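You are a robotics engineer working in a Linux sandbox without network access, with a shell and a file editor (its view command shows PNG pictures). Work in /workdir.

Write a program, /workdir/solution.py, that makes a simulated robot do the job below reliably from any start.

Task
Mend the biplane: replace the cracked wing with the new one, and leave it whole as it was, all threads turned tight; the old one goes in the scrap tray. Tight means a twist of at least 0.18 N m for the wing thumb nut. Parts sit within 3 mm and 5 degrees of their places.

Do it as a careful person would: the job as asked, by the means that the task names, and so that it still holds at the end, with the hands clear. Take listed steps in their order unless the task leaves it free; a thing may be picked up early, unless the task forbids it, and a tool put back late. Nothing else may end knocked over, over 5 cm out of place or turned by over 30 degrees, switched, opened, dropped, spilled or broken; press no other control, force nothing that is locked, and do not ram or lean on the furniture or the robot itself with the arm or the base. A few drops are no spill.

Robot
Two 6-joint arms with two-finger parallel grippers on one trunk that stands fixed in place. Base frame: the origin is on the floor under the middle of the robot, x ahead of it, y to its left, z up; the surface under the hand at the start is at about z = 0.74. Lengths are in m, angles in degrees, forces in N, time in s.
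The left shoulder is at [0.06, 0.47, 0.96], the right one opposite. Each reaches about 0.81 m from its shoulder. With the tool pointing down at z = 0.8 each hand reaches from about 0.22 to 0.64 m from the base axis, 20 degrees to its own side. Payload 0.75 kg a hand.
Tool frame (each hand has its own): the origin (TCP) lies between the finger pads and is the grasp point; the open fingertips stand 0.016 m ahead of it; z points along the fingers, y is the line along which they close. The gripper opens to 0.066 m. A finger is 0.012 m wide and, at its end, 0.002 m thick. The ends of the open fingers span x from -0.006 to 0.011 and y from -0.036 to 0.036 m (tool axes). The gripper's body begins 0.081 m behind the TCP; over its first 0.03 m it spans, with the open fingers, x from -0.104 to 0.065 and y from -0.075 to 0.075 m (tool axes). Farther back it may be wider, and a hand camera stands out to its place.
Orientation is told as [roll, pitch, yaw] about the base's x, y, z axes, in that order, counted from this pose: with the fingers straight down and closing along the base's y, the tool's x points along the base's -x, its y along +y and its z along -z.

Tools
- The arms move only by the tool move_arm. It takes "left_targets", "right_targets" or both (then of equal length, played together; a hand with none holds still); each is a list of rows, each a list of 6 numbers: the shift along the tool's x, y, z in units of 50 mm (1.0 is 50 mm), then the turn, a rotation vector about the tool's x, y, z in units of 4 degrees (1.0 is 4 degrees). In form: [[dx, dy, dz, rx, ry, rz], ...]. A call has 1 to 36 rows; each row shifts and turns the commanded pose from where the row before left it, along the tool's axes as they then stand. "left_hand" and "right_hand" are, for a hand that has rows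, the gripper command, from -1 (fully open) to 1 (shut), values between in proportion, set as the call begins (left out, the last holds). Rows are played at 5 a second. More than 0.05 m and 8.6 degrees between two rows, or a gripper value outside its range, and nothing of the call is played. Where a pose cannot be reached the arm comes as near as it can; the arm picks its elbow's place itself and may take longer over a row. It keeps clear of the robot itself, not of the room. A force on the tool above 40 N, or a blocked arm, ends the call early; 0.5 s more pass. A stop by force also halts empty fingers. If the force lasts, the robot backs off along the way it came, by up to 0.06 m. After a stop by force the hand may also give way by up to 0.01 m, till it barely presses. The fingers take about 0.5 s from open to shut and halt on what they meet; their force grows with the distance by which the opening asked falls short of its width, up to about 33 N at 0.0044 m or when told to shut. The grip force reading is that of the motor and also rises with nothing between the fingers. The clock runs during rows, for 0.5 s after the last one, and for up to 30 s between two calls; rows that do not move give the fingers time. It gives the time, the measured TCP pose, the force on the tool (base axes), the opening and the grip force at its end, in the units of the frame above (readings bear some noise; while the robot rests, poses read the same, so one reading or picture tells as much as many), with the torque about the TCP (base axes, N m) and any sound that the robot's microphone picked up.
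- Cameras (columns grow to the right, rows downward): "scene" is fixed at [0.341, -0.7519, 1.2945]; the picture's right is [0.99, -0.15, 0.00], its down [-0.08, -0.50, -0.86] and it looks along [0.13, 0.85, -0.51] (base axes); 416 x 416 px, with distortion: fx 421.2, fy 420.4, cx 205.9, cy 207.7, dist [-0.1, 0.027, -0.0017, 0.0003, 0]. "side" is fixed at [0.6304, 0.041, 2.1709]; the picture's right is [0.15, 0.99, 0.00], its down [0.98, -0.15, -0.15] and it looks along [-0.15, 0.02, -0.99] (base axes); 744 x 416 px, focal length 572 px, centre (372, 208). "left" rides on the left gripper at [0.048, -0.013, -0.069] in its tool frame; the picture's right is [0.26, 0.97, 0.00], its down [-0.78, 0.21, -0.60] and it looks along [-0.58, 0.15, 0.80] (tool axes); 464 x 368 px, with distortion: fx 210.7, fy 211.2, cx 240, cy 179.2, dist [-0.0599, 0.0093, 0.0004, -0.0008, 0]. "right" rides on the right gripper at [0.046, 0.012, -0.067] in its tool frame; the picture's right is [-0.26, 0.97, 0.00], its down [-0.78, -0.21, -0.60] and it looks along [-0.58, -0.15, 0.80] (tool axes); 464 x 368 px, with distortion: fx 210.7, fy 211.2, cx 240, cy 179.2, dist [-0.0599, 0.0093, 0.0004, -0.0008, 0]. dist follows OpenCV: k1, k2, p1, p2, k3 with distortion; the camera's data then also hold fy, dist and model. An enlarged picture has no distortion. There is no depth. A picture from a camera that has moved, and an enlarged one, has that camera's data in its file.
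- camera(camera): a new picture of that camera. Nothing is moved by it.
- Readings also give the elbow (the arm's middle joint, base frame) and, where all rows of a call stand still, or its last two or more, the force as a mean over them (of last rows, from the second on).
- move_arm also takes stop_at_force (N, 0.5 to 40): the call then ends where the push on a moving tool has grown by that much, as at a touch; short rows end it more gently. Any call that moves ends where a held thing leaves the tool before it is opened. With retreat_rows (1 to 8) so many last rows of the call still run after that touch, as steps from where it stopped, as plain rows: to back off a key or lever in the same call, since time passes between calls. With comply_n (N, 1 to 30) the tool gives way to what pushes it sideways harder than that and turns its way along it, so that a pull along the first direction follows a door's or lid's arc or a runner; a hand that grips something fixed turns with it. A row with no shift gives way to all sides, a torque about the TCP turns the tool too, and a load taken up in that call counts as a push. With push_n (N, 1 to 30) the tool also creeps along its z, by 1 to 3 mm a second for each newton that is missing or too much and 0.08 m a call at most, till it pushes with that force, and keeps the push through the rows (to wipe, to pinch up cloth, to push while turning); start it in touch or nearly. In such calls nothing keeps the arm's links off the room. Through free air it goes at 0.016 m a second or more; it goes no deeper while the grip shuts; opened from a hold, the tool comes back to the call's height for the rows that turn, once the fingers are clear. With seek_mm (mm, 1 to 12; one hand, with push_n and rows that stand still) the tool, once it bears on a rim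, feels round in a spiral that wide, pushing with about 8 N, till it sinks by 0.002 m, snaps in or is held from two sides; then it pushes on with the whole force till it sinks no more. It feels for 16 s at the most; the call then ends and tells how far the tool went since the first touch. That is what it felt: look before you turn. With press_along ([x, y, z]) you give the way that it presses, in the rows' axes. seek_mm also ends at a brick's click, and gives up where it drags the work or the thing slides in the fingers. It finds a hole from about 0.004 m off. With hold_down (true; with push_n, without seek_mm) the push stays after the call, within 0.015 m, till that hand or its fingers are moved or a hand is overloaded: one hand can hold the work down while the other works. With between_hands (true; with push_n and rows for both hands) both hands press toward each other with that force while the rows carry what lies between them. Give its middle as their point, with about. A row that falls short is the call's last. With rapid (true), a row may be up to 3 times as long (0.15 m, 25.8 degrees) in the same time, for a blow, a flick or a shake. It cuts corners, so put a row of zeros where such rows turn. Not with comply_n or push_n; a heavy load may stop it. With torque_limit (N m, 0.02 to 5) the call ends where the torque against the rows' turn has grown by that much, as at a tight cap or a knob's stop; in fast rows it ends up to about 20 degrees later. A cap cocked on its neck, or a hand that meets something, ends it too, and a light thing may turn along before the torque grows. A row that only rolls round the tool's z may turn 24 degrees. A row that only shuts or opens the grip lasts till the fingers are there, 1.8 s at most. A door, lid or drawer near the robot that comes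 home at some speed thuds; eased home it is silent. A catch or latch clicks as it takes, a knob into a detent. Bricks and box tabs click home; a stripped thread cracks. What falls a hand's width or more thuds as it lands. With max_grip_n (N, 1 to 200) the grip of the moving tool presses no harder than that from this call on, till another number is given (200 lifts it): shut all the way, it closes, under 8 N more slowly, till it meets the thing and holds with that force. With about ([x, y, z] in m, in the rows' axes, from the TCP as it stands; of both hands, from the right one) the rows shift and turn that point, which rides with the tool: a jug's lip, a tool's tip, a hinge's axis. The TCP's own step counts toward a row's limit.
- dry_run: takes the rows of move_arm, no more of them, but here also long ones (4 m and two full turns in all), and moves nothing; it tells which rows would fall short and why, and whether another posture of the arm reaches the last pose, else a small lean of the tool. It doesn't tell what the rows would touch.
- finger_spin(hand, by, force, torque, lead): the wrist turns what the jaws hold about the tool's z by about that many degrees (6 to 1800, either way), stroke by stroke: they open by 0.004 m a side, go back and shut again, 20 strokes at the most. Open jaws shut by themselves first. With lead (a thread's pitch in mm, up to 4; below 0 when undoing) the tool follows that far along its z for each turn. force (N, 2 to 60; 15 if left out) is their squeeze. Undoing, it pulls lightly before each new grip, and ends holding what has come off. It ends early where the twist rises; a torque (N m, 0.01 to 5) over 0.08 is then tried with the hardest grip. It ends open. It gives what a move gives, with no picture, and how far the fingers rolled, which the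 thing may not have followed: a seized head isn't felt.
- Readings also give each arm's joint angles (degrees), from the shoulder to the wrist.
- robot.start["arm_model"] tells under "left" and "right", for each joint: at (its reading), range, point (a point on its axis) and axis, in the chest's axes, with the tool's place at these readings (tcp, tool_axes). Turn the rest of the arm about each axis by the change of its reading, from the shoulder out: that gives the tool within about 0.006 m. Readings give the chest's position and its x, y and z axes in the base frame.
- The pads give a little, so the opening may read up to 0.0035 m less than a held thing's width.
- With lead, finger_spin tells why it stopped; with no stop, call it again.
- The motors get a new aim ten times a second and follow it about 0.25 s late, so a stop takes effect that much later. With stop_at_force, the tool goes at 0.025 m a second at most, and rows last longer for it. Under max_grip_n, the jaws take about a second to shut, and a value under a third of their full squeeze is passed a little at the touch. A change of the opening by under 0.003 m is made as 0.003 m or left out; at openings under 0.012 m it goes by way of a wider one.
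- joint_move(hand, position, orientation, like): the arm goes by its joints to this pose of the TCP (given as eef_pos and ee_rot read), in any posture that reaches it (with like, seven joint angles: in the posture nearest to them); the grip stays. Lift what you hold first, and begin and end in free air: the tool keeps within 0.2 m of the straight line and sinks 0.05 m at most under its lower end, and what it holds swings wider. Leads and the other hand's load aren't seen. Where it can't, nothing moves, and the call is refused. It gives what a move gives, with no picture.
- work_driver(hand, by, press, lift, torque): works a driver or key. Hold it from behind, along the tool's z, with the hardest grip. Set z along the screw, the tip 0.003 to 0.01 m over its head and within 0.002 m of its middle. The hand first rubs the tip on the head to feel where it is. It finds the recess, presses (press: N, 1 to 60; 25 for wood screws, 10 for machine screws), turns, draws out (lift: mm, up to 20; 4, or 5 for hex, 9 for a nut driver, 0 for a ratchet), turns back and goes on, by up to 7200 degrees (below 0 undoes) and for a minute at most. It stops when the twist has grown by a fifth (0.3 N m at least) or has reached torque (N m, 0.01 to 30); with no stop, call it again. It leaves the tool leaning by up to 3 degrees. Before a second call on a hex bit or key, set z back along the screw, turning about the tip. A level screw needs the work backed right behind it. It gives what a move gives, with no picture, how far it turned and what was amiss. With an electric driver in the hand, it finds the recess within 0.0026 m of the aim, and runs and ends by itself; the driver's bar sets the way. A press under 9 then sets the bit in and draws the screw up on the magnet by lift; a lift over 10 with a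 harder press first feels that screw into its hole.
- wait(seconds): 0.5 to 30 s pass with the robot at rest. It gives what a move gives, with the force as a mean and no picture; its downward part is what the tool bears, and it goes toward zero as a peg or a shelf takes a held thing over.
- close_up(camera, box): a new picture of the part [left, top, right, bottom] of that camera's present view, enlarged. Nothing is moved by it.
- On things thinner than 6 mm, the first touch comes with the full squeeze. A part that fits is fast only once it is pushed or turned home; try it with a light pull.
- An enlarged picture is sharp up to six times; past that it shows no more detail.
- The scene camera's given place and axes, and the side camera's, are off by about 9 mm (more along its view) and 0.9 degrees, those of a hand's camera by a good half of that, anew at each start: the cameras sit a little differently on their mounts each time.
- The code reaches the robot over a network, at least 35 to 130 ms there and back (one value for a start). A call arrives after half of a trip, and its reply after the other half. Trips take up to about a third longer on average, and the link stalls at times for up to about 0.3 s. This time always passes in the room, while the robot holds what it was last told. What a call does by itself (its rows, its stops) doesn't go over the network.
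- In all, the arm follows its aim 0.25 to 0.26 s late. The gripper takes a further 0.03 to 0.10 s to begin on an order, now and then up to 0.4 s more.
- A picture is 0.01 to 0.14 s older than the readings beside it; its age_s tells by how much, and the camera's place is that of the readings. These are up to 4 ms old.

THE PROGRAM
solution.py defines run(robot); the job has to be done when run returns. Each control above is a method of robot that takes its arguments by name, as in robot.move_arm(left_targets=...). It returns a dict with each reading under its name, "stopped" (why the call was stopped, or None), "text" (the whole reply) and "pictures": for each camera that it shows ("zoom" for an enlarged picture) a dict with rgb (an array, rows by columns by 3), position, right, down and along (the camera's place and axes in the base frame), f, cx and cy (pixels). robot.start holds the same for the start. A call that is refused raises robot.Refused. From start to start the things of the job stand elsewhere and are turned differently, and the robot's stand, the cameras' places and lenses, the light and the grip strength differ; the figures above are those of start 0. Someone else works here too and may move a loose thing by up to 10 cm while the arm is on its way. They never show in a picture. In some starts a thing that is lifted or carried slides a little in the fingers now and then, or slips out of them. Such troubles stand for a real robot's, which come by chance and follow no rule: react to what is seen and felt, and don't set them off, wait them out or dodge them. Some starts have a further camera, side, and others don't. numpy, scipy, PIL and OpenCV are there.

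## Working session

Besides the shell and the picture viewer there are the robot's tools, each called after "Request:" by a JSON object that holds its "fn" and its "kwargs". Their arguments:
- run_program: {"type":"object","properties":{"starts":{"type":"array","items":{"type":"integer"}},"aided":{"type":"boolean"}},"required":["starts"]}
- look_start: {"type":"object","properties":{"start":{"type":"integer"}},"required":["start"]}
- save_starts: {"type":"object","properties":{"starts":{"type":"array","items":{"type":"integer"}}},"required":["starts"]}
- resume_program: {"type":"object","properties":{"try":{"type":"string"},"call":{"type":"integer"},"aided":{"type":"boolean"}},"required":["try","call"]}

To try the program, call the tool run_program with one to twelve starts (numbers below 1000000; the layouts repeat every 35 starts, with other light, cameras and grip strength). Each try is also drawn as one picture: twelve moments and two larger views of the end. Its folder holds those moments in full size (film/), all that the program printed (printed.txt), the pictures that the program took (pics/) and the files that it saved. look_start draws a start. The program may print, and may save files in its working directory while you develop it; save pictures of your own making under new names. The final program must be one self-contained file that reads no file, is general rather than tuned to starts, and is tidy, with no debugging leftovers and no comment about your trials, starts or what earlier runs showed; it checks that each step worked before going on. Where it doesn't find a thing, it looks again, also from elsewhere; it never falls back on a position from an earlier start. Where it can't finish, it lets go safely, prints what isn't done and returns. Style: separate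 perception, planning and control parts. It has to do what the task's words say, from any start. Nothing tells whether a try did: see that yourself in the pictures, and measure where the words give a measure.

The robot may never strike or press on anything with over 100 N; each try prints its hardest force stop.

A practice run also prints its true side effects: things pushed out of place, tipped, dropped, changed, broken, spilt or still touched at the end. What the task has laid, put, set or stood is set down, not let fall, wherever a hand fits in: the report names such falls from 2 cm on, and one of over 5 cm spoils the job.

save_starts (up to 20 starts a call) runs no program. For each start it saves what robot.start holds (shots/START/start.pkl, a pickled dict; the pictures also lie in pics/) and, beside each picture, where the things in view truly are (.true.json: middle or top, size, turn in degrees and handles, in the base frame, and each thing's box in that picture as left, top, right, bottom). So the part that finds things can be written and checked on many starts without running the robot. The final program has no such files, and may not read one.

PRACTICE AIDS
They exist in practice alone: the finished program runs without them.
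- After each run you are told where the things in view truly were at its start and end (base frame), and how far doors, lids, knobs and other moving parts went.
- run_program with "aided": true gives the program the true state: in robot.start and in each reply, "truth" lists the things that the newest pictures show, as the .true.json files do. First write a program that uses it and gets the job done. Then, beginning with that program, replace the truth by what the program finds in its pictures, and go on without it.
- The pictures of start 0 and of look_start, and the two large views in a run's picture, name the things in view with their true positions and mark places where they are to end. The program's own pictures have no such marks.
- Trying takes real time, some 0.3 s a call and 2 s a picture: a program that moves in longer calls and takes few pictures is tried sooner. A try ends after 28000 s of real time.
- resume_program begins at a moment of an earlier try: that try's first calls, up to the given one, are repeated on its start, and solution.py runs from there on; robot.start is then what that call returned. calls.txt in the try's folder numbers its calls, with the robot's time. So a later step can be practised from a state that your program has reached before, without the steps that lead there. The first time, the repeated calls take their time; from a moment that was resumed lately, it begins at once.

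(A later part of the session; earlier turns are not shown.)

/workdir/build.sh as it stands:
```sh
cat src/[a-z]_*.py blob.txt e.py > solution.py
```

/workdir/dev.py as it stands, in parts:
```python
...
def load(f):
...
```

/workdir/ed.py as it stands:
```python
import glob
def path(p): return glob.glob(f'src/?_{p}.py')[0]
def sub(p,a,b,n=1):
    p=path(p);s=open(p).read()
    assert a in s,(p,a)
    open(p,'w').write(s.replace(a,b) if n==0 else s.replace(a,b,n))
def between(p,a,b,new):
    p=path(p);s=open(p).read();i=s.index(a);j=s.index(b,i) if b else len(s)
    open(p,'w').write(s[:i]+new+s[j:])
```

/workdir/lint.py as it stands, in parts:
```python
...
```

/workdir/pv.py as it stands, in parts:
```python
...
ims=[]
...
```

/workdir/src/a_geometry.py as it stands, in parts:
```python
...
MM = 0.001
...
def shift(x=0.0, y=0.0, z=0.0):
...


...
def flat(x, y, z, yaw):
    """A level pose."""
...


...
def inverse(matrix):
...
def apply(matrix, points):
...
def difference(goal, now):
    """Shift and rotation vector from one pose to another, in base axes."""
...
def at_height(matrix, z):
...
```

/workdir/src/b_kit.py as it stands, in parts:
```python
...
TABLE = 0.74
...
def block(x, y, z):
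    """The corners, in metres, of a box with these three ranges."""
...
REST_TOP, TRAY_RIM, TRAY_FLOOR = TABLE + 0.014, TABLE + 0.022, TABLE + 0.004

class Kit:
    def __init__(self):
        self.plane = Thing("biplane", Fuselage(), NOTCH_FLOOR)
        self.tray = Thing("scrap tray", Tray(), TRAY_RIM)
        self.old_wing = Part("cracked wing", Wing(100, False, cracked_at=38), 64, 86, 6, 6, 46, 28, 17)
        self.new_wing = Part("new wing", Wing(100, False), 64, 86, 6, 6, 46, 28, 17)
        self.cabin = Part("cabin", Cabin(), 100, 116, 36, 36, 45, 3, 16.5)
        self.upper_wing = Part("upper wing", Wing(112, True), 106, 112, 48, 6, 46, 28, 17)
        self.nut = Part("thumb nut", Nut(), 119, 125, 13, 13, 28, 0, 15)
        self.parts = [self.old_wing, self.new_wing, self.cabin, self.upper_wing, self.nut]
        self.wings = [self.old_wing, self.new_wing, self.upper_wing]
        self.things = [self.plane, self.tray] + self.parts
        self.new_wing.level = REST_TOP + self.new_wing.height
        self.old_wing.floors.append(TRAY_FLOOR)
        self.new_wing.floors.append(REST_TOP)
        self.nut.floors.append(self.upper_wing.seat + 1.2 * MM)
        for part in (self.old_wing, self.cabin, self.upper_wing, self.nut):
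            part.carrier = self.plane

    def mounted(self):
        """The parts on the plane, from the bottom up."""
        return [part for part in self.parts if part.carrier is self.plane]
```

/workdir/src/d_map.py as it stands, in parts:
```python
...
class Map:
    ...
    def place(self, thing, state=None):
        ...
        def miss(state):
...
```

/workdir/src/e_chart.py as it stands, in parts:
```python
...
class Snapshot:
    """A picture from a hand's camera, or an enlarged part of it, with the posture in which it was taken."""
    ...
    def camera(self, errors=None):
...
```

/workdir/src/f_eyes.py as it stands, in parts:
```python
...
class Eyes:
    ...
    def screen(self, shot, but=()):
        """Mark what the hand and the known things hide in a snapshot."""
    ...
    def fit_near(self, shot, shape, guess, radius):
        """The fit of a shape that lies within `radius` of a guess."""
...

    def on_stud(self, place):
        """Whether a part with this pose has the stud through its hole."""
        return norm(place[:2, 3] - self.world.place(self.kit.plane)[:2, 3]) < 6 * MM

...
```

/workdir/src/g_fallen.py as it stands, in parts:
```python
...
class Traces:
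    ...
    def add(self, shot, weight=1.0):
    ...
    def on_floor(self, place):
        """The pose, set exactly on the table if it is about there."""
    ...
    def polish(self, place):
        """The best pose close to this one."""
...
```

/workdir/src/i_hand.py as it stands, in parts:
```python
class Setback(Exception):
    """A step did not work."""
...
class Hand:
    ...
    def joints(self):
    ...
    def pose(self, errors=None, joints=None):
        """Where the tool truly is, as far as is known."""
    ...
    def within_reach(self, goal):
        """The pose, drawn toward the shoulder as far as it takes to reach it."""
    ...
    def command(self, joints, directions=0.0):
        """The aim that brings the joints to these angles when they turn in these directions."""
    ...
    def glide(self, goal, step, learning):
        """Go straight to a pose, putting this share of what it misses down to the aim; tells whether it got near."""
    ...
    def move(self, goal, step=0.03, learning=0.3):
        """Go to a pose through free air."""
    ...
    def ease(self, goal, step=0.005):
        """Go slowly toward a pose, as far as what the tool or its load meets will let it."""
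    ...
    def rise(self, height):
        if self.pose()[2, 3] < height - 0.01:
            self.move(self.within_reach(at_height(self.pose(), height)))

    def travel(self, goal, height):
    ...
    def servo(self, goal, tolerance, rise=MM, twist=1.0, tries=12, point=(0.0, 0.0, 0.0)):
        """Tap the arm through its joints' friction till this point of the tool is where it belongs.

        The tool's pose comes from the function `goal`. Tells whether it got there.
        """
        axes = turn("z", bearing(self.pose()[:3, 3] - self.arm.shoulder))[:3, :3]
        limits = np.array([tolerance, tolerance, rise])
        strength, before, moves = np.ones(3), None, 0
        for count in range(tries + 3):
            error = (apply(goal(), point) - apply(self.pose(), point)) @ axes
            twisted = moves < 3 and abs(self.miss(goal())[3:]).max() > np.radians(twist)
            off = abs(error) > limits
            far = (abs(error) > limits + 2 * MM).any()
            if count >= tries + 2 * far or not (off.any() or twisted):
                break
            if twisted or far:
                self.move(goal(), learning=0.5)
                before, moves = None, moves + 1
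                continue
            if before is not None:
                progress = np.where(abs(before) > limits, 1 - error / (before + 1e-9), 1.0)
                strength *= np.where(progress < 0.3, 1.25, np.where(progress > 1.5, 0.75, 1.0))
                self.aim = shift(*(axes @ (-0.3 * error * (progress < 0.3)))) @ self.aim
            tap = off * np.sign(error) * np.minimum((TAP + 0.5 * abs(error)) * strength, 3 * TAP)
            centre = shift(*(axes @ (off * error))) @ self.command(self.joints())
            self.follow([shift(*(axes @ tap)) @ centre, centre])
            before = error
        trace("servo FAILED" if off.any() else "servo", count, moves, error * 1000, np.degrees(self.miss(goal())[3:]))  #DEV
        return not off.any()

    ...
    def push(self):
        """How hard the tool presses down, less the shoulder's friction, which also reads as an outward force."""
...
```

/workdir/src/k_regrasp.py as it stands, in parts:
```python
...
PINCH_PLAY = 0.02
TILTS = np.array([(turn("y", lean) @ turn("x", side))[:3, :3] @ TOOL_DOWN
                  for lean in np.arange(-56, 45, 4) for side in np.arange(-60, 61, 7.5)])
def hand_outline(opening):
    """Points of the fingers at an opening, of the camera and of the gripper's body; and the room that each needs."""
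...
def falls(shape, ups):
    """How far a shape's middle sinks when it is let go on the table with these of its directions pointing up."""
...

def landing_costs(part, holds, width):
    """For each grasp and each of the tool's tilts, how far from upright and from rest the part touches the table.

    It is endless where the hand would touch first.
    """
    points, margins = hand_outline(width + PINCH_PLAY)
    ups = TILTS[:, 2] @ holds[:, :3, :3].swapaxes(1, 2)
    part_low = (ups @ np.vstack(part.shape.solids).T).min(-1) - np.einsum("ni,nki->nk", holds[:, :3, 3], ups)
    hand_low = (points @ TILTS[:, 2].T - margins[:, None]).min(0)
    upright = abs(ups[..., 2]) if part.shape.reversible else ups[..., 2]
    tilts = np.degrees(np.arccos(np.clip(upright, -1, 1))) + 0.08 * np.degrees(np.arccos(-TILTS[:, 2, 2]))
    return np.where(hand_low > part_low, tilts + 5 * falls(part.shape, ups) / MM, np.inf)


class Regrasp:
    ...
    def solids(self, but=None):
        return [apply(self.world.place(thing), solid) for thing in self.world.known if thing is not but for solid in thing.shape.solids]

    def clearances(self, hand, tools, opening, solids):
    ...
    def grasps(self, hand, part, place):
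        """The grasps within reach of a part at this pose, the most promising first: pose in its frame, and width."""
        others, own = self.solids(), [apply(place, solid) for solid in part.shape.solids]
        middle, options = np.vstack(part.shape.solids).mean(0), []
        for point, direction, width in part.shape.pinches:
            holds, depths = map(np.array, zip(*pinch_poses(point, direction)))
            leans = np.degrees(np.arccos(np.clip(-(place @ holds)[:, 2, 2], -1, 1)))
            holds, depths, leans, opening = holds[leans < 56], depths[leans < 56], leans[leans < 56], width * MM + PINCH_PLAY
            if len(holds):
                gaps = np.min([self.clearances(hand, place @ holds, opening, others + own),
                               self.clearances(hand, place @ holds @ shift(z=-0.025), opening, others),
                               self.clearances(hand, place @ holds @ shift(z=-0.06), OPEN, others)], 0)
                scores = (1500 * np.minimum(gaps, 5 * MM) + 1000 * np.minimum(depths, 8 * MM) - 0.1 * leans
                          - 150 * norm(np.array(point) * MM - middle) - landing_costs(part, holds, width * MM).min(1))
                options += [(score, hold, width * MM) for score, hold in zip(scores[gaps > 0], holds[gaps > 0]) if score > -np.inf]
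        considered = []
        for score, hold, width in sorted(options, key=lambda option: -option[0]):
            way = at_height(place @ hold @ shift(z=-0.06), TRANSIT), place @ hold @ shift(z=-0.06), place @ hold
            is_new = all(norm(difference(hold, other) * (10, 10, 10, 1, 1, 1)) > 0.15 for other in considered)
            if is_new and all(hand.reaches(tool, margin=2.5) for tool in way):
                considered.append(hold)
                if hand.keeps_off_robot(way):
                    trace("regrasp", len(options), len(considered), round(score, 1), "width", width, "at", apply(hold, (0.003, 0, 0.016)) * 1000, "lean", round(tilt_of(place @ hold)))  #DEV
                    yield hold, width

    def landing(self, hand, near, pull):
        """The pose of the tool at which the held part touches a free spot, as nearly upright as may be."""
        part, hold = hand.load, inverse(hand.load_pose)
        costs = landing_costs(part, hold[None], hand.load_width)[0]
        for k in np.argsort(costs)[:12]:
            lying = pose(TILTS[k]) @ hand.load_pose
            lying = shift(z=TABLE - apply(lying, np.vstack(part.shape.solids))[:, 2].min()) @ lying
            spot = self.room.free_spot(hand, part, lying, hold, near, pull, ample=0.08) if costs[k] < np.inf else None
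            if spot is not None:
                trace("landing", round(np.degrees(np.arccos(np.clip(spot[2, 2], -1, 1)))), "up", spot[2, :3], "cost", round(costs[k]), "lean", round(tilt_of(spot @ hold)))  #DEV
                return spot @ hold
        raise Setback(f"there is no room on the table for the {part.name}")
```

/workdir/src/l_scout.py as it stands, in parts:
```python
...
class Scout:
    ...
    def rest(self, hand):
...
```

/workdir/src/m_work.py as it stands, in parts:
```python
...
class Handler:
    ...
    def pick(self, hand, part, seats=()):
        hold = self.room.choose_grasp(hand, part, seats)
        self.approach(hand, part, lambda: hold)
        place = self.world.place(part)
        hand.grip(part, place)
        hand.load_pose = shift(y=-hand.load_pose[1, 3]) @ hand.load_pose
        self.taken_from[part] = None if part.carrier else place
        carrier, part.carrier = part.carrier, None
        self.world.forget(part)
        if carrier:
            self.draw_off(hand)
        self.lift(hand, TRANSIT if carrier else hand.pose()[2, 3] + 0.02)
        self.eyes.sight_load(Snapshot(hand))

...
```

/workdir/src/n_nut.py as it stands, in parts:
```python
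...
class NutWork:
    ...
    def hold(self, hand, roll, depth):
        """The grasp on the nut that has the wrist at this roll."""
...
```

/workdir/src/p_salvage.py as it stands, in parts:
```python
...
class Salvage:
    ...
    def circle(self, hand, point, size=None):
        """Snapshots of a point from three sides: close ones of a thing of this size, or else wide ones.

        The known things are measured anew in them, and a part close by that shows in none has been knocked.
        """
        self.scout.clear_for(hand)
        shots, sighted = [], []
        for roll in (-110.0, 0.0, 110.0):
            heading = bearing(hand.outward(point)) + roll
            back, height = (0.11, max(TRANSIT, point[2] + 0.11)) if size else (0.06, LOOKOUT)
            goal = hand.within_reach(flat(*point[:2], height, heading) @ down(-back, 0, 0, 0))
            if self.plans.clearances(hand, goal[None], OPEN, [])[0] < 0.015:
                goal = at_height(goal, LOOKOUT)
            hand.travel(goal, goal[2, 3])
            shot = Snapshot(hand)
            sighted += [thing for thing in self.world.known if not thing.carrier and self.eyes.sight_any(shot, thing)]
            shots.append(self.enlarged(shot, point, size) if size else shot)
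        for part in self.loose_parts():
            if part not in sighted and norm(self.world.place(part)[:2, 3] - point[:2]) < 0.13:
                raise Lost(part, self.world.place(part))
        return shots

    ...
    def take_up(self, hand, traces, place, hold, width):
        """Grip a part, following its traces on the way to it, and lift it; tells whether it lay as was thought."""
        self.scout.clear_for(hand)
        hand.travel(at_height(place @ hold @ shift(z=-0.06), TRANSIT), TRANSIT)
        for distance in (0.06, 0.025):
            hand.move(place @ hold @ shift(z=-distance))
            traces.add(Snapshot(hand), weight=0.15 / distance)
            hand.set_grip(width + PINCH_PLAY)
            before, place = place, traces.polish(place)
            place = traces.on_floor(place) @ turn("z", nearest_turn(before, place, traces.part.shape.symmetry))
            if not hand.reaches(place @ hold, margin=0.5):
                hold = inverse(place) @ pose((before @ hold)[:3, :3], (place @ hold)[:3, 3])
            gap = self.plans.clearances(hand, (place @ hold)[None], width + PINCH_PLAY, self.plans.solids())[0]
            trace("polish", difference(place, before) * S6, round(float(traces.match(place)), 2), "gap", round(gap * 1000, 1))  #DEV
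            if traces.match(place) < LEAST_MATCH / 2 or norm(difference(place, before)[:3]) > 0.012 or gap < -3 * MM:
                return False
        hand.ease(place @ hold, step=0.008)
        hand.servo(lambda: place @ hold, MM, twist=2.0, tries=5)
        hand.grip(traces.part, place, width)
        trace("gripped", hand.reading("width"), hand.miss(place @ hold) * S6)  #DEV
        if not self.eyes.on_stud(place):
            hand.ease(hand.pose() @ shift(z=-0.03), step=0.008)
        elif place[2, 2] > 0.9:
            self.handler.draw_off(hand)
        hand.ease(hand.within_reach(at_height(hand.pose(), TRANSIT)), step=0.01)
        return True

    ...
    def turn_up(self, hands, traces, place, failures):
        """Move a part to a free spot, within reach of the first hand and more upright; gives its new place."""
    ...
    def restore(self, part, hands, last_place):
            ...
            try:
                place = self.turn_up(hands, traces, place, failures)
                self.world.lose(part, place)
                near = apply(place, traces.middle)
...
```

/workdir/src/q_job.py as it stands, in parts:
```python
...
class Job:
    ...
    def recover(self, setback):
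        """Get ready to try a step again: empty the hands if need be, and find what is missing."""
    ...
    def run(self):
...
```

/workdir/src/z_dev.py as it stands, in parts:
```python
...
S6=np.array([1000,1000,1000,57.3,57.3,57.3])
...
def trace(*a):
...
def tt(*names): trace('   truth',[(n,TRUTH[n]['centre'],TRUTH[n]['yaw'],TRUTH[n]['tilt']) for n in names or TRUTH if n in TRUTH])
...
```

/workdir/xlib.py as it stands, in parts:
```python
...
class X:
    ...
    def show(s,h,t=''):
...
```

```bash
cd /workdir; awk '$1>=286' runs/049_start100/out.txt | grep -v -E " update |no sight" | grep -v "^ " | cut -c1-170; grep -E "camera" runs/049_start100/calls.txt | awk '$1>=286' | cut -c1-40; python3 pv.py 049_start100 289,292,304,314,317
```

```text
286 regrasp 508 1 -6.5 width 0.046 at [ 0.86  0.   -4.23] lean 29
287 move left [572.12 206.97 930.  ] [-0.   -0.65  3.69 -0.14 -0.49 -0.15] [-8.8, 5.7, -3.7]
288 move left [572.12 206.97 818.61] [ 0.72 -0.6  -1.01 -0.07 -0.13 -0.28] [-7.2, 4.5, 0.3]
290 polish [-3.49  2.65  1.43 -4.25 -6.75  2.5 ] 0.88 gap 42.7
291 move left [573.97 226.12 789.28] [ 0.15 -0.26  4.6  -0.12 -0.39 -0.06] [7.2, -4.4, -3.0]
293 polish [-0.74 -1.16  0.17 -0.87 -2.29 -0.46] 0.93 gap 42.7
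294 move left [580.77 234.39 767.51] [-0.04  0.84 -2.18  0.13  0.14  0.06] [1.4, -0.7, -0.4]
299 servo FAILED 5 0 [-1.41  1.34  0.47] [0.68 0.78 2.51]
301 SETBACK the fingers did not close on the new wing
302 move left [569.32 219.5  810.75] [-1.19 -2.39  2.77 -0.2  -0.04 -0.02] [1.7, -1.8, -3.0]
303 move left [570.51 221.89 930.  ] [-0.23 -1.65  1.05  0.08  0.18  0.24] [1.1, -0.1, -0.9]
304 move left [617.84 332.58 930.  ] [-2.62 -2.75 -3.02 -0.02  0.57 -0.16] [8.4, -1.8, 1.3]
306 move left [489.87 284.31 930.  ] [ 1.43  0.99  2.54  0.   -0.09  0.18] [-0.5, 0.1, -1.5]
308 move left [542.37 158.01 930.  ] [ 0.01 -0.38 -1.05  0.18 -0.06  0.23] [6.8, -3.5, 3.0]
309 refine new wing [0.97 0.36 1.   1.  ] [10.39 -1.34  2.26  2.31]
309 GUESS new wing centre [589. 242. 752.] yaw -124 tilt 5 match 0.77 truth [[0.582, 0.241, 0.755], -125.0, 12]
309 level? new wing 3 [590.46 246.78 767.18] 766.9 10.4 on stud False
310 regrasp 464 1 4.3 width 0.046 at [-28.    0.   -4.5] lean 5
311 regrasp 464 2 -1.1 width 0.046 at [ 0.13  0.   -4.49] lean 0
312 move left [587.46 240.4  930.  ] [ 1.13  1.1   4.02 -0.18 -0.29 -0.12] [12.8, -5.1, 2.0]
313 move left [587.46 240.4  826.78] [ 1.27  0.29  2.77 -0.12 -0.13 -0.  ] [15.1, -6.9, -1.4]
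315 polish [-3.27  1.17  1.49 -1.33 -1.09 -0.43] 0.79 gap 42.7
316 move left [583.55 242.21 793.28] [ 1.54  2.26  0.69 -0.1  -0.09  0.1 ] [2.4, -1.2, -0.7]
318 polish [-0.76 -0.34  0.81 -2.39 -4.68  0.36] 0.85 gap 42.7
319 move left [582.39 241.58 768.99] [-2.36  1.8  -5.85  0.29  0.65  0.07] [9.3, -3.9, 4.5]
320 move left [582.39 241.58 768.99] [-2.45  1.91 -5.95  0.34  0.73  0.17] [-2.6, 2.1, 4.1]
321 move left [582.39 241.58 768.99] [-2.46  1.79 -5.94  0.29  0.65  0.17] [-2.8, 0.3, 5.6]
322 move left [582.39 241.58 768.99] [-2.16  1.54 -6.19  0.27  0.79 -0.02] [-9.1, 3.8, 5.3]
323 move left [582.39 241.58 768.99] [-2.06  1.4  -5.75  0.3   0.66 -0.02] [-3.7, 1.3, 9.4]
324 move left [582.39 241.58 768.99] [-2.37  1.53 -5.7   0.26  0.42  0.16] [2.6, -1.5, 11.8]
325 move left [582.39 241.58 768.99] [-2.86  1.5  -5.65  0.3   0.66 -0.13] [0.9, -0.9, 15.4]
326 move left [582.39 241.58 768.99] [-2.86  1.6  -5.65  0.3   0.66 -0.03] [-4.3, 1.9, 14.8]
326 servo FAILED 7 7 [-3.26  0.31 -5.65] [ 0.3   0.66 -0.03]
328 SETBACK the fingers did not close on the new wing
329 move left [580.39 244.01 808.2 ] [ 7.03 -3.26 20.59 -0.92 -1.92  0.01] [9.7, -4.3, -2.3]
330 move left [573.36 247.27 930.  ] [ 0.7  -1.84 21.8  -0.91 -1.82 -0.15] [-0.8, 0.0, -1.7]
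330 Traceback (most recent call last):
<run_path>.Setback: the fingers did not close on the new wing
During handling of the above exception, another exception occurred:
Traceback (most recent call last):
<run_path>.Setback: the left hand was held up on its way
289 476.8 s camera
292 479.9 s camera
305 497.1 s camera
307 501.4 s camera
309 505.9 s camera
314 522.9 s camera
317 525.9 s camera
```

View /workdir/tmp/a.png

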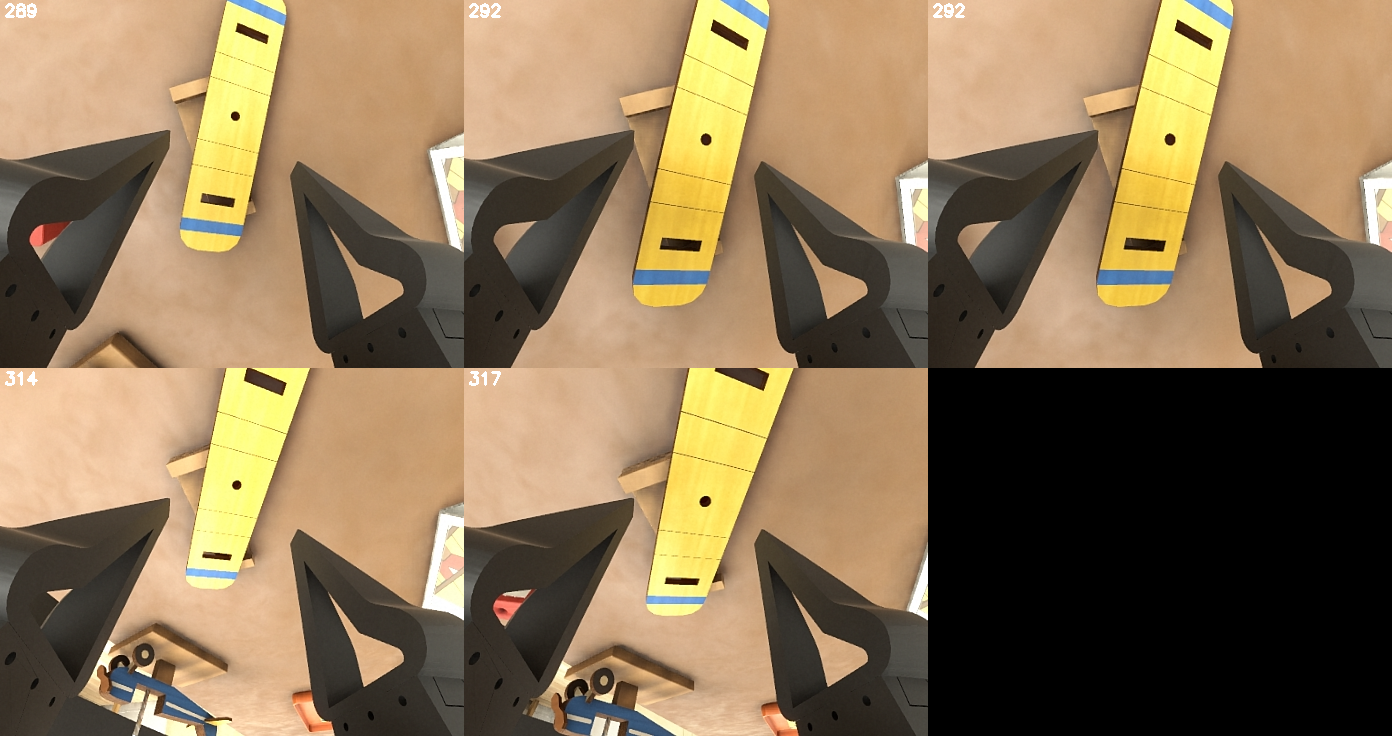

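```bash
cd /workdir; cat src/j_plan.py; python3 - <<'EOF'
import pickle
st,L=pickle.load(open('runs/049_start100/log.pkl','rb'))
for n,name,k,r,rd in L:
    if n in(299,300,301,326,327,328): print(n,name,rd['left_width'],rd['left_finger_force'],rd['left_ft_force'],rd['left_eef_pos'])
seen=0
for n,name,k,r,rd in L:
    for t in r.get('truth') or []:
        if t['name'] in('wing rest','new wing') and n in(283,305,317): print(n,t)
EOF
```

```text
# =============================================================================
# Planning: grasps, and room on the table
# =============================================================================

FINGERTIP = 16 * MM
TRANSIT = TABLE + 0.19
EASY_REACH = 0.548


def lattice(x, y, z):
    """Points, in metres, that cover a level rectangle given in millimetres."""
    xs, ys = (np.linspace(low, high, int((high - low) / 20) + 2) for low, high in (x, y))
    return np.array([(a, b, z) for a in xs for b in ys]) * MM


FINGERTIPS = lattice((-6, 11), (-38, 38), 16)
HAND_POINTS = np.vstack([FINGERTIPS, lattice((-25, 20), (-62, 62), -8), lattice((-104, 70), (-75, 75), -58)])


def grasp(part, flip=0.0, lean=0.0, depth=None):
    """The tool's pose in a part's frame, with the fingertips kept off what it lies on."""
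    floor = max([z for z in part.floors if z < part.level - part.height + 2 * MM], default=TABLE)
    depth = min(depth or part.depth, part.level - floor - MM) - 6 * MM * abs(np.sin(np.radians(lean)))
    return turn("z", flip) @ down(part.aside, 0, -depth, 0, lean) @ shift(z=-FINGERTIP)


def turns_of(shape):
    return np.arange(0.0, 360.0, min(shape.symmetry, 180.0))


class Room:
    """What stands on the table, and the spots that are kept for parts."""

    LEVELS = np.array([0.0, 0.031, 0.05, 0.12])

    def __init__(self, world):
        self.world, self.heights, self.spots = world, {}, {}

    @staticmethod
    def mark(heights, corners):
        cells = np.rint((corners[:, :2] - CELLS[0, 0]) / CELL).astype(np.int32)
        covered = np.zeros(heights.shape, np.uint8)
        cv2.fillConvexPoly(covered, cv2.convexHull(np.ascontiguousarray(cells[:, ::-1])), 1)
        np.maximum(heights, covered * (corners[:, 2].max() - TABLE), out=heights)

    def distances(self, hand, but, on_bare_table=False):
        """For each level, how far each cell is from anything that stands higher, as this hand has seen the table."""
        heights = self.heights[hand] * (on_bare_table | (self.heights[hand] > self.LEVELS[-1]))
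        places = {thing: self.world.place(thing) for thing in self.world.known}
        for thing, place in list(places.items()) + list(self.spots.items()) * on_bare_table:
            if thing not in but:
                for solid in thing.shape.solids:
                    self.mark(heights, apply(place, solid))
                if on_bare_table and isinstance(thing, Part) and not thing.carrier:
                    self.mark(heights, apply(place, lattice((-45, 45), (-45, 45), 0)))
        return CELL * np.array([cv2.distanceTransform((heights <= level).astype(np.uint8), cv2.DIST_L2, 5) for level in self.LEVELS])

    def clearance(self, distances, points):
        cells = np.clip(np.rint((points[..., :2] - CELLS[0, 0]) / CELL).astype(int), 0, np.array(CELLS.shape[:2]) - 1)
        levels = np.maximum(np.searchsorted(self.LEVELS, points[..., 2] - TABLE - 5 * MM) - 1, 0)
        return distances[levels, cells[..., 0], cells[..., 1]].min(-1)

    def comfort(self, hand, tool, distances, lift=0.0):
        """How well a hand can work at this pose, and rise from it; the more the better."""
        if not (hand.reaches(tool, margin=1.0) and hand.reaches(shift(z=lift) @ tool, margin=0.5)):
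            return -np.inf
        roll = abs(hand.wrist_roll(tool))
        stretch = hand.radius(tool[:3, 3] - hand.arm.hand_length * tool[:3, 2])
        room = min(self.clearance(distances, apply(tool, HAND_POINTS)), 0.02)
        return 10 * room - 3 * max(stretch - 0.52, 0) - 0.001 * max(roll - 90, 0) - 0.02 * max(roll - 160, 0)

    def best_tool(self, hand, tools, but, lift=0.0):
        distances = self.distances(hand, but)
        scores = [self.comfort(hand, tool, distances, lift) for tool in tools]
        if max(scores) == -np.inf:
            raise Setback(f"the {hand.side} hand does not reach {tools[0][:3, 3].round(3)}")
        return int(np.argmax(scores))

    def choose_grasp(self, hand, part, seats):
        """The grasp that suits where the part is, and one of the poses that it is to have on the stud."""
        place = self.world.place(part)
        distances = self.distances(hand, [thing for thing in self.world.known if thing is part or thing.carrier or thing is part.carrier])
        lift = TRANSIT - part.seat
        for leans in ((0,), (12, -12, 24, -24)):
            options = [grasp(part, flip, lean) for flip in turns_of(part.shape) for lean in leans]
            scores = [self.comfort(hand, place @ option, distances, lift if part.carrier else 0.025)
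                      + max([self.comfort(hand, seat @ option, distances, lift) for seat in seats], default=0.0)
                      for option in options]
            if max(scores) > -np.inf:
                return options[int(np.argmax(scores))]
        raise Setback(f"the {part.name} is out of reach")

    def free_spot(self, hand, part, lying, hold, near, pull=0.02, ample=0.04):
        """A pose of a part on the table, shifted and turned from `lying`, with room for it and for the hand."""
        distances = self.distances(hand, [part], on_bare_table=True)
        cells = CELLS[::2, ::2].reshape(-1, 2)
        cells = cells[distances[0, ::2, ::2].ravel() > 0.02]
        offsets = cells - hand.arm.shoulder[:2]
        radii, bearings = np.linalg.norm(offsets, axis=1), np.degrees(np.arctan2(offsets[:, 1], offsets[:, 0]))
        costs = 0.1 * np.maximum(abs(radii - 0.41) - 0.08, 0) + pull * np.linalg.norm(cells - near[:2], axis=1)
        footprint = apply(lying, np.vstack([part.shape.skin[::5, :3], *part.shape.solids])) * (1, 1, 0) + (0, 0, TABLE)
        body = np.vstack([footprint, apply(lying @ hold, HAND_POINTS)])
        options = []
        for yaw in np.arange(-180, 180, 15):
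            usable = np.flatnonzero((abs(radii - 0.41) < 0.13) & (abs(wrap(yaw - bearings)) < 95))
            gaps = self.clearance(distances, apply(turn("z", yaw), body) + np.pad(cells[usable], ((0, 0), (0, 1)))[:, None])
            scores = np.where(gaps > 0.01, np.minimum(gaps, ample) - costs[usable], -np.inf)
            options += [(scores[k], yaw, *cells[usable[k]]) for k in np.argsort(-scores)[:40:8] if scores[k] > -np.inf]
        for _, yaw, x, y in sorted(options, reverse=True):
            spot = flat(x, y, 0.0, yaw) @ lying
            way = at_height(spot @ hold, TRANSIT), spot @ hold
            if all(hand.reaches(tool, margin=2.0) for tool in way) and (tilt_of(way[0]) < 1 or hand.keeps_off_robot(way)):
                trace("spot", part.name, spot[:3, 3] * 1000, yaw, round(_, 3))  #DEV
                return spot
        return None

    def reserve(self, hand, part, near):
        """Keep a spot on which to set a part down."""
        spot = self.free_spot(hand, part, shift(z=TABLE + part.height), grasp(part), near)
        if spot is None:
            raise Setback(f"there is no room on the table for the {part.name}")
        self.spots[part] = spot


299 move_arm 0.0657 0.1 [8.4, -6.0, -0.1] [0.5737, 0.2441, 0.7599]
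300 move_arm 0.0051 33.2 [0.0, -0.4, 13.9] [0.5856, 0.2411, 0.7865]
301 move_arm 0.066 0.1 [2.4, -1.1, 2.2] [0.5773, 0.2441, 0.769]
326 move_arm 0.0657 0.0 [-4.3, 1.9, 14.8] [0.5805, 0.2431, 0.7753]
327 move_arm 0.0 25.6 [0.8, -0.5, 3.9] [0.5785, 0.2465, 0.7657]
328 move_arm 0.0657 0.1 [-6.2, 2.3, 7.7] [0.5799, 0.2443, 0.7692]
283 {'name': 'new wing', 'centre': [0.582, 0.239, 0.756], 'size': [0.2, 0.046, 0.006], 'yaw': -122.0, 'tilt': 12, 'foot_top_z': [0.739, 0.772]}
283 {'name': 'wing rest', 'centre': [0.56, 0.219, 0.747], 'size': [0.11, 0.034, 0.014], 'yaw': -92.0, 'tilt': 0, 'foot_top_z': [0.74, 0.754]}
305 {'name': 'new wing', 'centre': [0.582, 0.241, 0.755], 'size': [0.2, 0.046, 0.006], 'yaw': -125.0, 'tilt': 12, 'foot_top_z': [0.739, 0.771]}
305 {'name': 'wing rest', 'centre': [0.557, 0.215, 0.747], 'size': [0.11, 0.034, 0.014], 'yaw': -91.0, 'tilt': 0, 'foot_top_z': [0.74, 0.754]}
317 {'name': 'new wing', 'centre': [0.582, 0.241, 0.755], 'size': [0.2, 0.046, 0.006], 'yaw': -125.0, 'tilt': 12, 'foot_top_z': [0.739, 0.771]}
317 {'name': 'wing rest', 'centre': [0.557, 0.215, 0.747], 'size': [0.11, 0.034, 0.014], 'yaw': -91.0, 'tilt': 0, 'foot_top_z': [0.74, 0.754]}
```

```bash
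cd /workdir; cat runs/04[3-8]*/out.txt runs/035*/out.txt | awk '$2=="servo"{ if($3=="FAILED") k="F "$5; else k="ok "$4; c[k]++} END{for(k in c) print k,c[k]}' | sort; grep -n "class Shape" -A28 src/b_kit.py; grep -n "^def block" -A5 src/b_kit.py; grep -n "class Fingers" -A32 src/b_kit.py
```

```text
F 0 10
F 1 14
F 2 15
F 3 14
F 4 1
F 7 1
ok 0 737
ok 1 216
ok 2 89
ok 3 22
ok 4 2
ok 5 1
82:class Shape:
83-    """What a thing looks like: a level patch of its paint, the convex solids that it fills, and its edges.
84-
85-    The first solid is the painted one. A part also has a `skin`: samples of its painted faces and, with areas
86-    below zero, of its unpainted marks; `pinches`: the point, direction and width of ways to grip it; and `rests`:
87-    its directions that may point up when it lies on a level surface.
88-    """
89-
90-    skin, pinches, rests, reversible = None, (), (), False
91-
92-    def __init__(self, paint, patch, solids, samples=(), symmetry=180.0, patch_height=0.0):
93-        self.paint, self.patch, self.patch_height = paint, patch * MM, patch_height * MM
94-        self.solids, self.samples, self.symmetry = solids, np.array(samples), symmetry
95-
96-    def edges(self, eye):
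97-        """The edges that show from this point."""
98-        return self.samples
99-
100-    def fine_yaws(self):
101-        """The turns to try round a good guess; a near-round thing may have any."""
102-        return np.arange(-15, 15, 3) if self.symmetry < 90 else (0, -1.5, 1.5, -3, 3)
103-
104-
105-class Wing(Shape):
106-    """A board with rounded tips, a stripe near each, and fine rib lines that show from close by."""
107-
108-    RIBS_SHOW_WITHIN = 0.14
109-
110-    def __init__(self, half_span, strutted, cracked_at=np.inf):
43:def block(x, y, z):
44-    """The corners, in metres, of a box with these three ranges."""
45-    return np.array([(a, b, c) for a in x for b in y for c in z]) * MM
46-
47-
48-def outline_edges(outline, colour, step, z=0.0):
256:class Fingers:
257-    """The fingers at an opening, in the tool's frame."""
258-
259-    LINES = (((8.52, 2.51, 15.0), (13.19, 12.45, -8.0), (1, 0.3, 0.3), 2.0),
260-             ((8.0, 0.05, 16.06), (-1.0, -0.1, 15.9), (0, -1, 0.3), 1.0),
261-             ((-2.47, 0.19, 13.0), (-21.63, 5.55, -40.0), (-0.5, -1, 0.3), 3.0))
262-    CORNERS = ((8.5, 0, 16), (8.5, 2.5, 16), (-2, 0, 16), (-2, 2.5, 16), (20, 26, -40), (20, 60, -50),
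263-               (-30, 7, -62), (-30, 60, -62), (-22, 5, -40))
264-
265-    def __init__(self, opening):
266-        self.samples, self.solids = [], []
267-        gap = np.array([0, opening / MM / 2, 0])
268-        for mirror in np.array([(1, 1, 1), (1, -1, 1)]):
269-            self.solids.append((self.CORNERS + gap) * mirror * MM)
270-            for a, b, side, step in self.LINES:
271-                self.samples += segment((a + gap) * mirror, (b + gap) * mirror, side * mirror, GREY, step, 0.5)
272-
273-    def edges(self, eye):
274-        return np.array(self.samples)
275-
276-
277-class Thing:
278-    """A thing of the job: the height of its origin, and the thing that it is mounted on."""
279-
280-    def __init__(self, name, shape, level):
281-        self.name, self.shape, self.level, self.carrier = name, shape, level, None
282-
283-
284-class Part(Thing):
285-    """A thing that goes on the stud, with its top at `seat` above the table and a hole `bore` long.
286-
287-    With its top at `gate` it enters the notch, the slots or the thread.
288-    It is held across `width`, with the TCP `aside` from its hole and the fingertips `depth` under its top,
```

```bash
cd /workdir; cat > tmp/e6.py <<'EOF'
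import sys; sys.path.insert(0,'.')
from ed import *
sub('hand','''        if self.pose()[2, 3] < height - 0.01:
            self.move(self.within_reach(at_height(self.pose(), height)))
''','''        """Go straight up into free air, where the tool can only be off because the aim has wandered."""
        goal = self.within_reach(at_height(self.pose(), height))
        if self.pose()[2, 3] < height - 0.01 and not self.glide(goal, 0.03, 0.3):
            self.aim = self.command(self.joints())
            self.move(goal)
''')
sub('hand','if count >= tries + 2 * far or not (off.any() or twisted):','if count >= tries + 2 * far or far and moves == 4 or not (off.any() or twisted):')
sub('eyes','''    def on_stud(self, place):''','''    def sharpen(self, shots, part, guess):
        """The pose of a wing that lies face up, level or not, by its edges; the guess itself if they do not show."""
        best, most = guess, 0
        for shot in shots if part in self.kit.wings and guess[2, 2] > 0.8 else ():
            self.screen(shot)
            fit = self.fit_near(shot, part.shape, inverse(shot.camera()) @ guess, 6 * MM)
            if fit.good and fit.matched > most:
                best, most = shot.camera() @ fit.placed, fit.matched
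        trace("sharpen", most, difference(best, guess) * S6)  #DEV
        return best

    def on_stud(self, place):''')
sub('salvage','''            traces.add(Snapshot(hand), weight=0.15 / distance)
''','''            shot = Snapshot(hand)
            traces.add(shot, weight=0.15 / distance)
''')
sub('salvage','''            before, place = place, traces.polish(place)
''','''            before, place = place, self.eyes.sharpen([shot], traces.part, traces.polish(place))
''')
sub('salvage','''        hand.ease(place @ hold, step=0.008)
''','''        hand.ease(place @ hold, step=0.008)
        if hand.miss(place @ hold)[2] < -4.5 * MM and hand.push() > 3.0:
            raise Setback(f"something is in the way of the fingers at the {traces.part.name}")
''')
sub('salvage','''                place = self.turn_up(hands, traces, place, failures)
''','''                place = self.turn_up(hands, traces, traces.on_floor(self.eyes.sharpen(shots, part, place)), failures)
''')
sub('regrasp','''def landing_costs(part, holds, width):
    """For each grasp and each of the tool's tilts, how far from upright and from rest the part touches the table.

    It is endless where the hand would touch first.
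    """
    points, margins = hand_outline(width + PINCH_PLAY)
    ups = TILTS[:, 2] @ holds[:, :3, :3].swapaxes(1, 2)
    part_low = (ups @ np.vstack(part.shape.solids).T).min(-1) - np.einsum("ni,nki->nk", holds[:, :3, 3], ups)
    hand_low = (points @ TILTS[:, 2].T - margins[:, None]).min(0)
    upright = abs(ups[..., 2]) if part.shape.reversible else ups[..., 2]
    tilts = np.degrees(np.arccos(np.clip(upright, -1, 1))) + 0.08 * np.degrees(np.arccos(-TILTS[:, 2, 2]))
    return np.where(hand_low > part_low, tilts + 5 * falls(part.shape, ups) / MM, np.inf)
''','''def landing_costs(part, holds, width):
    """For each grasp and each of the tool's tilts: how badly the part lands, and from how high it is let go.

    The cost grows the farther the part is from upright and from rest. The hand may touch the table first only
    under a part that is upright.
    """
    points, margins = hand_outline(width + PINCH_PLAY)
    ups = TILTS[:, 2] @ holds[:, :3, :3].swapaxes(1, 2)
    part_low = (ups @ np.vstack(part.shape.solids).T).min(-1) - np.einsum("ni,nki->nk", holds[:, :3, 3], ups)
    heights = np.maximum(part_low - (points @ TILTS[:, 2].T - margins[:, None]).min(0), 0.0)
    tilts = np.degrees(np.arccos(np.clip(abs(ups[..., 2]) if part.shape.reversible else ups[..., 2], -1, 1)))
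    costs = tilts + 0.08 * np.degrees(np.arccos(-TILTS[:, 2, 2])) + (5 * falls(part.shape, ups) + 0.4 * heights) / MM
    return np.where(heights <= 7 * MM * (tilts < 10), costs, np.inf), heights
''')
sub('regrasp','landing_costs(part, holds, width * MM).min(1))','landing_costs(part, holds, width * MM)[0].min(1))')
sub('regrasp','''        costs = landing_costs(part, hold[None], hand.load_width)[0]
''','''        (costs,), (heights,) = landing_costs(part, hold[None], hand.load_width)
''')
sub('regrasp','shift(z=TABLE - apply(lying,','shift(z=TABLE + heights[k] - apply(lying,')
sub('regrasp','''        return [apply(self.world.place(thing), solid) for thing in self.world.known if thing is not but for solid in thing.shape.solids]
''','''        things = [thing for thing in self.world.known if thing is not but]
        return self.room.fixtures + [apply(self.world.place(thing), solid) for thing in things for solid in thing.shape.solids]
''')
sub('plan','self.world, self.heights, self.spots = world, {}, {}','self.world, self.heights, self.spots, self.fixtures = world, {}, {}, []')
sub('kit','''

class Kit:''','''WING_REST = block((-55, 55), (-17, 17), (-20, -6))  # in the frame of the wing that lies on it


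class Kit:''')
sub('work','''        self.taken_from[part] = None if part.carrier else place
''','''        if part is self.kit.new_wing and part.level > REST_TOP and not part.carrier:
            self.room.fixtures = self.room.fixtures or [apply(place, WING_REST)]
        self.taken_from[part] = None if part.carrier else place
''')
EOF
python3 tmp/e6.py; cat > e.py <<'EOF'
def experiment(job):
    job.room.fixtures=[apply(flat(.5655,.218,.76,-94),WING_REST)]
    job.recover(Setback('x')); FIRST[0]=6; LAST[0]=6
    job.run();tt()
EOF
sh build.sh; python3 lint.py; grep -n "WING_REST" -B4 -A3 src/b_kit.py; grep -n "landed" -B4 src/p_salvage.py
```

```text
undefined {}
unused ['persistent_id', 'persistent_load', 'sys', 'time', 'truth']
297-
298-
299-STUD_TIP, NOTCH_FLOOR, PLANE_MIDDLE = TABLE + 0.117, TABLE + 0.058, np.array([0.0, 0.034, 0.0])
300-REST_TOP, TRAY_RIM, TRAY_FLOOR = TABLE + 0.014, TABLE + 0.022, TABLE + 0.004
301:WING_REST = block((-55, 55), (-17, 17), (-20, -6))  # in the frame of the wing that lies on it
302-
303-
304-class Kit:
132-        """Set the held part on a free spot as nearly upright as may be; gives the place."""
133-        goal = self.plans.landing(hand, near, pull)
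134-        hand.travel(shift(z=0.025) @ goal, TRANSIT)
135-        hand.ease(shift(z=-3 * MM) @ goal)
136:        trace("landed", hand.miss(goal) * S6, hand.reading("ft_force"))  #DEV
```

```bash
cd /workdir && ls && wc -l src/*.py && cat e.py && wc -c blob.txt && ls runs | tail -5
```

```text
an.py
blob.py
blob.txt
build.sh
dev.py
dr.py
e.py
e_drop.py
e_run.py
e_slip.py
ed.py
key.sh
kin.py
last.sh
lg.py
lint.py
mkexp.sh
mont.py
old
pics
pv.py
runs
shots
solution.py
src
st.py
start0
sum.sh
t1.py
t10.py
t11.py
t12.py
t13.py
t14.py
t15.py
t16.py
t17.py
t18.py
t19.py
t2.py
t20.py
t21.py
t22.py
t23.py
t24.py
t25.py
t26.py
t27.py
t28.py
t29.py
t3.py
t30.py
t31.py
t32.py
t33.py
t34.py
t35.py
t36.py
t4.py
t5.py
t6.py
t7.py
t8.py
t9.py
tmp
tq.py
tr.py
vis0.py
xlib.py
    94 src/a_geometry.py
   327 src/b_kit.py
   166 src/c_vision.py
    95 src/d_map.py
   112 src/e_chart.py
   205 src/f_eyes.py
   187 src/g_fallen.py
    67 src/h_arm.py
   312 src/i_hand.py
   124 src/j_plan.py
   118 src/k_regrasp.py
    87 src/l_scout.py
   237 src/m_work.py
   168 src/n_nut.py
    42 src/o_scrap.py
   216 src/p_salvage.py
   198 src/q_job.py
    74 src/z_dev.py
  2829 total
def experiment(job):
    job.room.fixtures=[apply(flat(.5655,.218,.76,-94),WING_REST)]
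    job.recover(Setback('x')); FIRST[0]=6; LAST[0]=6
    job.run();tt()
72136 blob.txt
048_start108
048_start109
048_start98
048_start99
049_start100
```

Request:
{"fn": "resume_program", "kwargs": {"try": "048_start100", "call": 279, "aided": true}}

```text
start 100: the program ran to its end; ended at 597 s after 24 calls; force stops 0; side effects: none; picture: runs/050_start100/film.png
truly, at the start (base frame, m): biplane fuselage middle [0.451, -0.084, 0.799], turned -166.0 degrees; new wing middle [0.563, 0.216, 0.757], turned -94.0 degrees; red cabin block middle [0.443, -0.051, 0.822], turned -166.0 degrees; upper wing middle [0.443, -0.051, 0.822], turned -166.0 degrees; wing thumb nut middle [0.443, -0.051, 0.852], turned -166.0 degrees; cracked wing middle [0.443, -0.051, 0.801], turned -166.0 degrees; scrap tray top [0.6, -0.35, 0.744], turned -90.0 degrees; wing rest middle [0.563, 0.216, 0.747], turned -94.0 degrees; scrap tray middle [0.6, -0.35, 0.751], turned -90.0 degrees
truly, at the end (base frame, m): biplane fuselage middle [0.394, 0.001, 0.799], turned -162.0 degrees; new wing middle [0.582, 0.239, 0.756], turned -122.0 degrees; red cabin block middle [0.415, 0.221, 0.758], turned -120.0 degrees; upper wing middle [0.535, 0.519, 0.764], turned -1.0 degrees; wing thumb nut middle [0.51, 0.406, 0.746], turned 88.0 degrees; cracked wing middle [0.605, -0.348, 0.747], turned 90.0 degrees; scrap tray top [0.6, -0.35, 0.744], turned -90.0 degrees; wing rest middle [0.56, 0.219, 0.747], turned -92.0 degrees; leaflet middle [0.852, -0.045, 0.873], turned -86.0 degrees
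Setback: the new wing lies where the hands cannot get at it.
Setback: the new wing lies where the hands cannot get at it.
Setback: the new wing lies where the hands cannot get at it.
Setback: the new wing lies where the hands cannot get at it.
EXC <run_path>.DeadEnd: the new wing cannot be set upright
```

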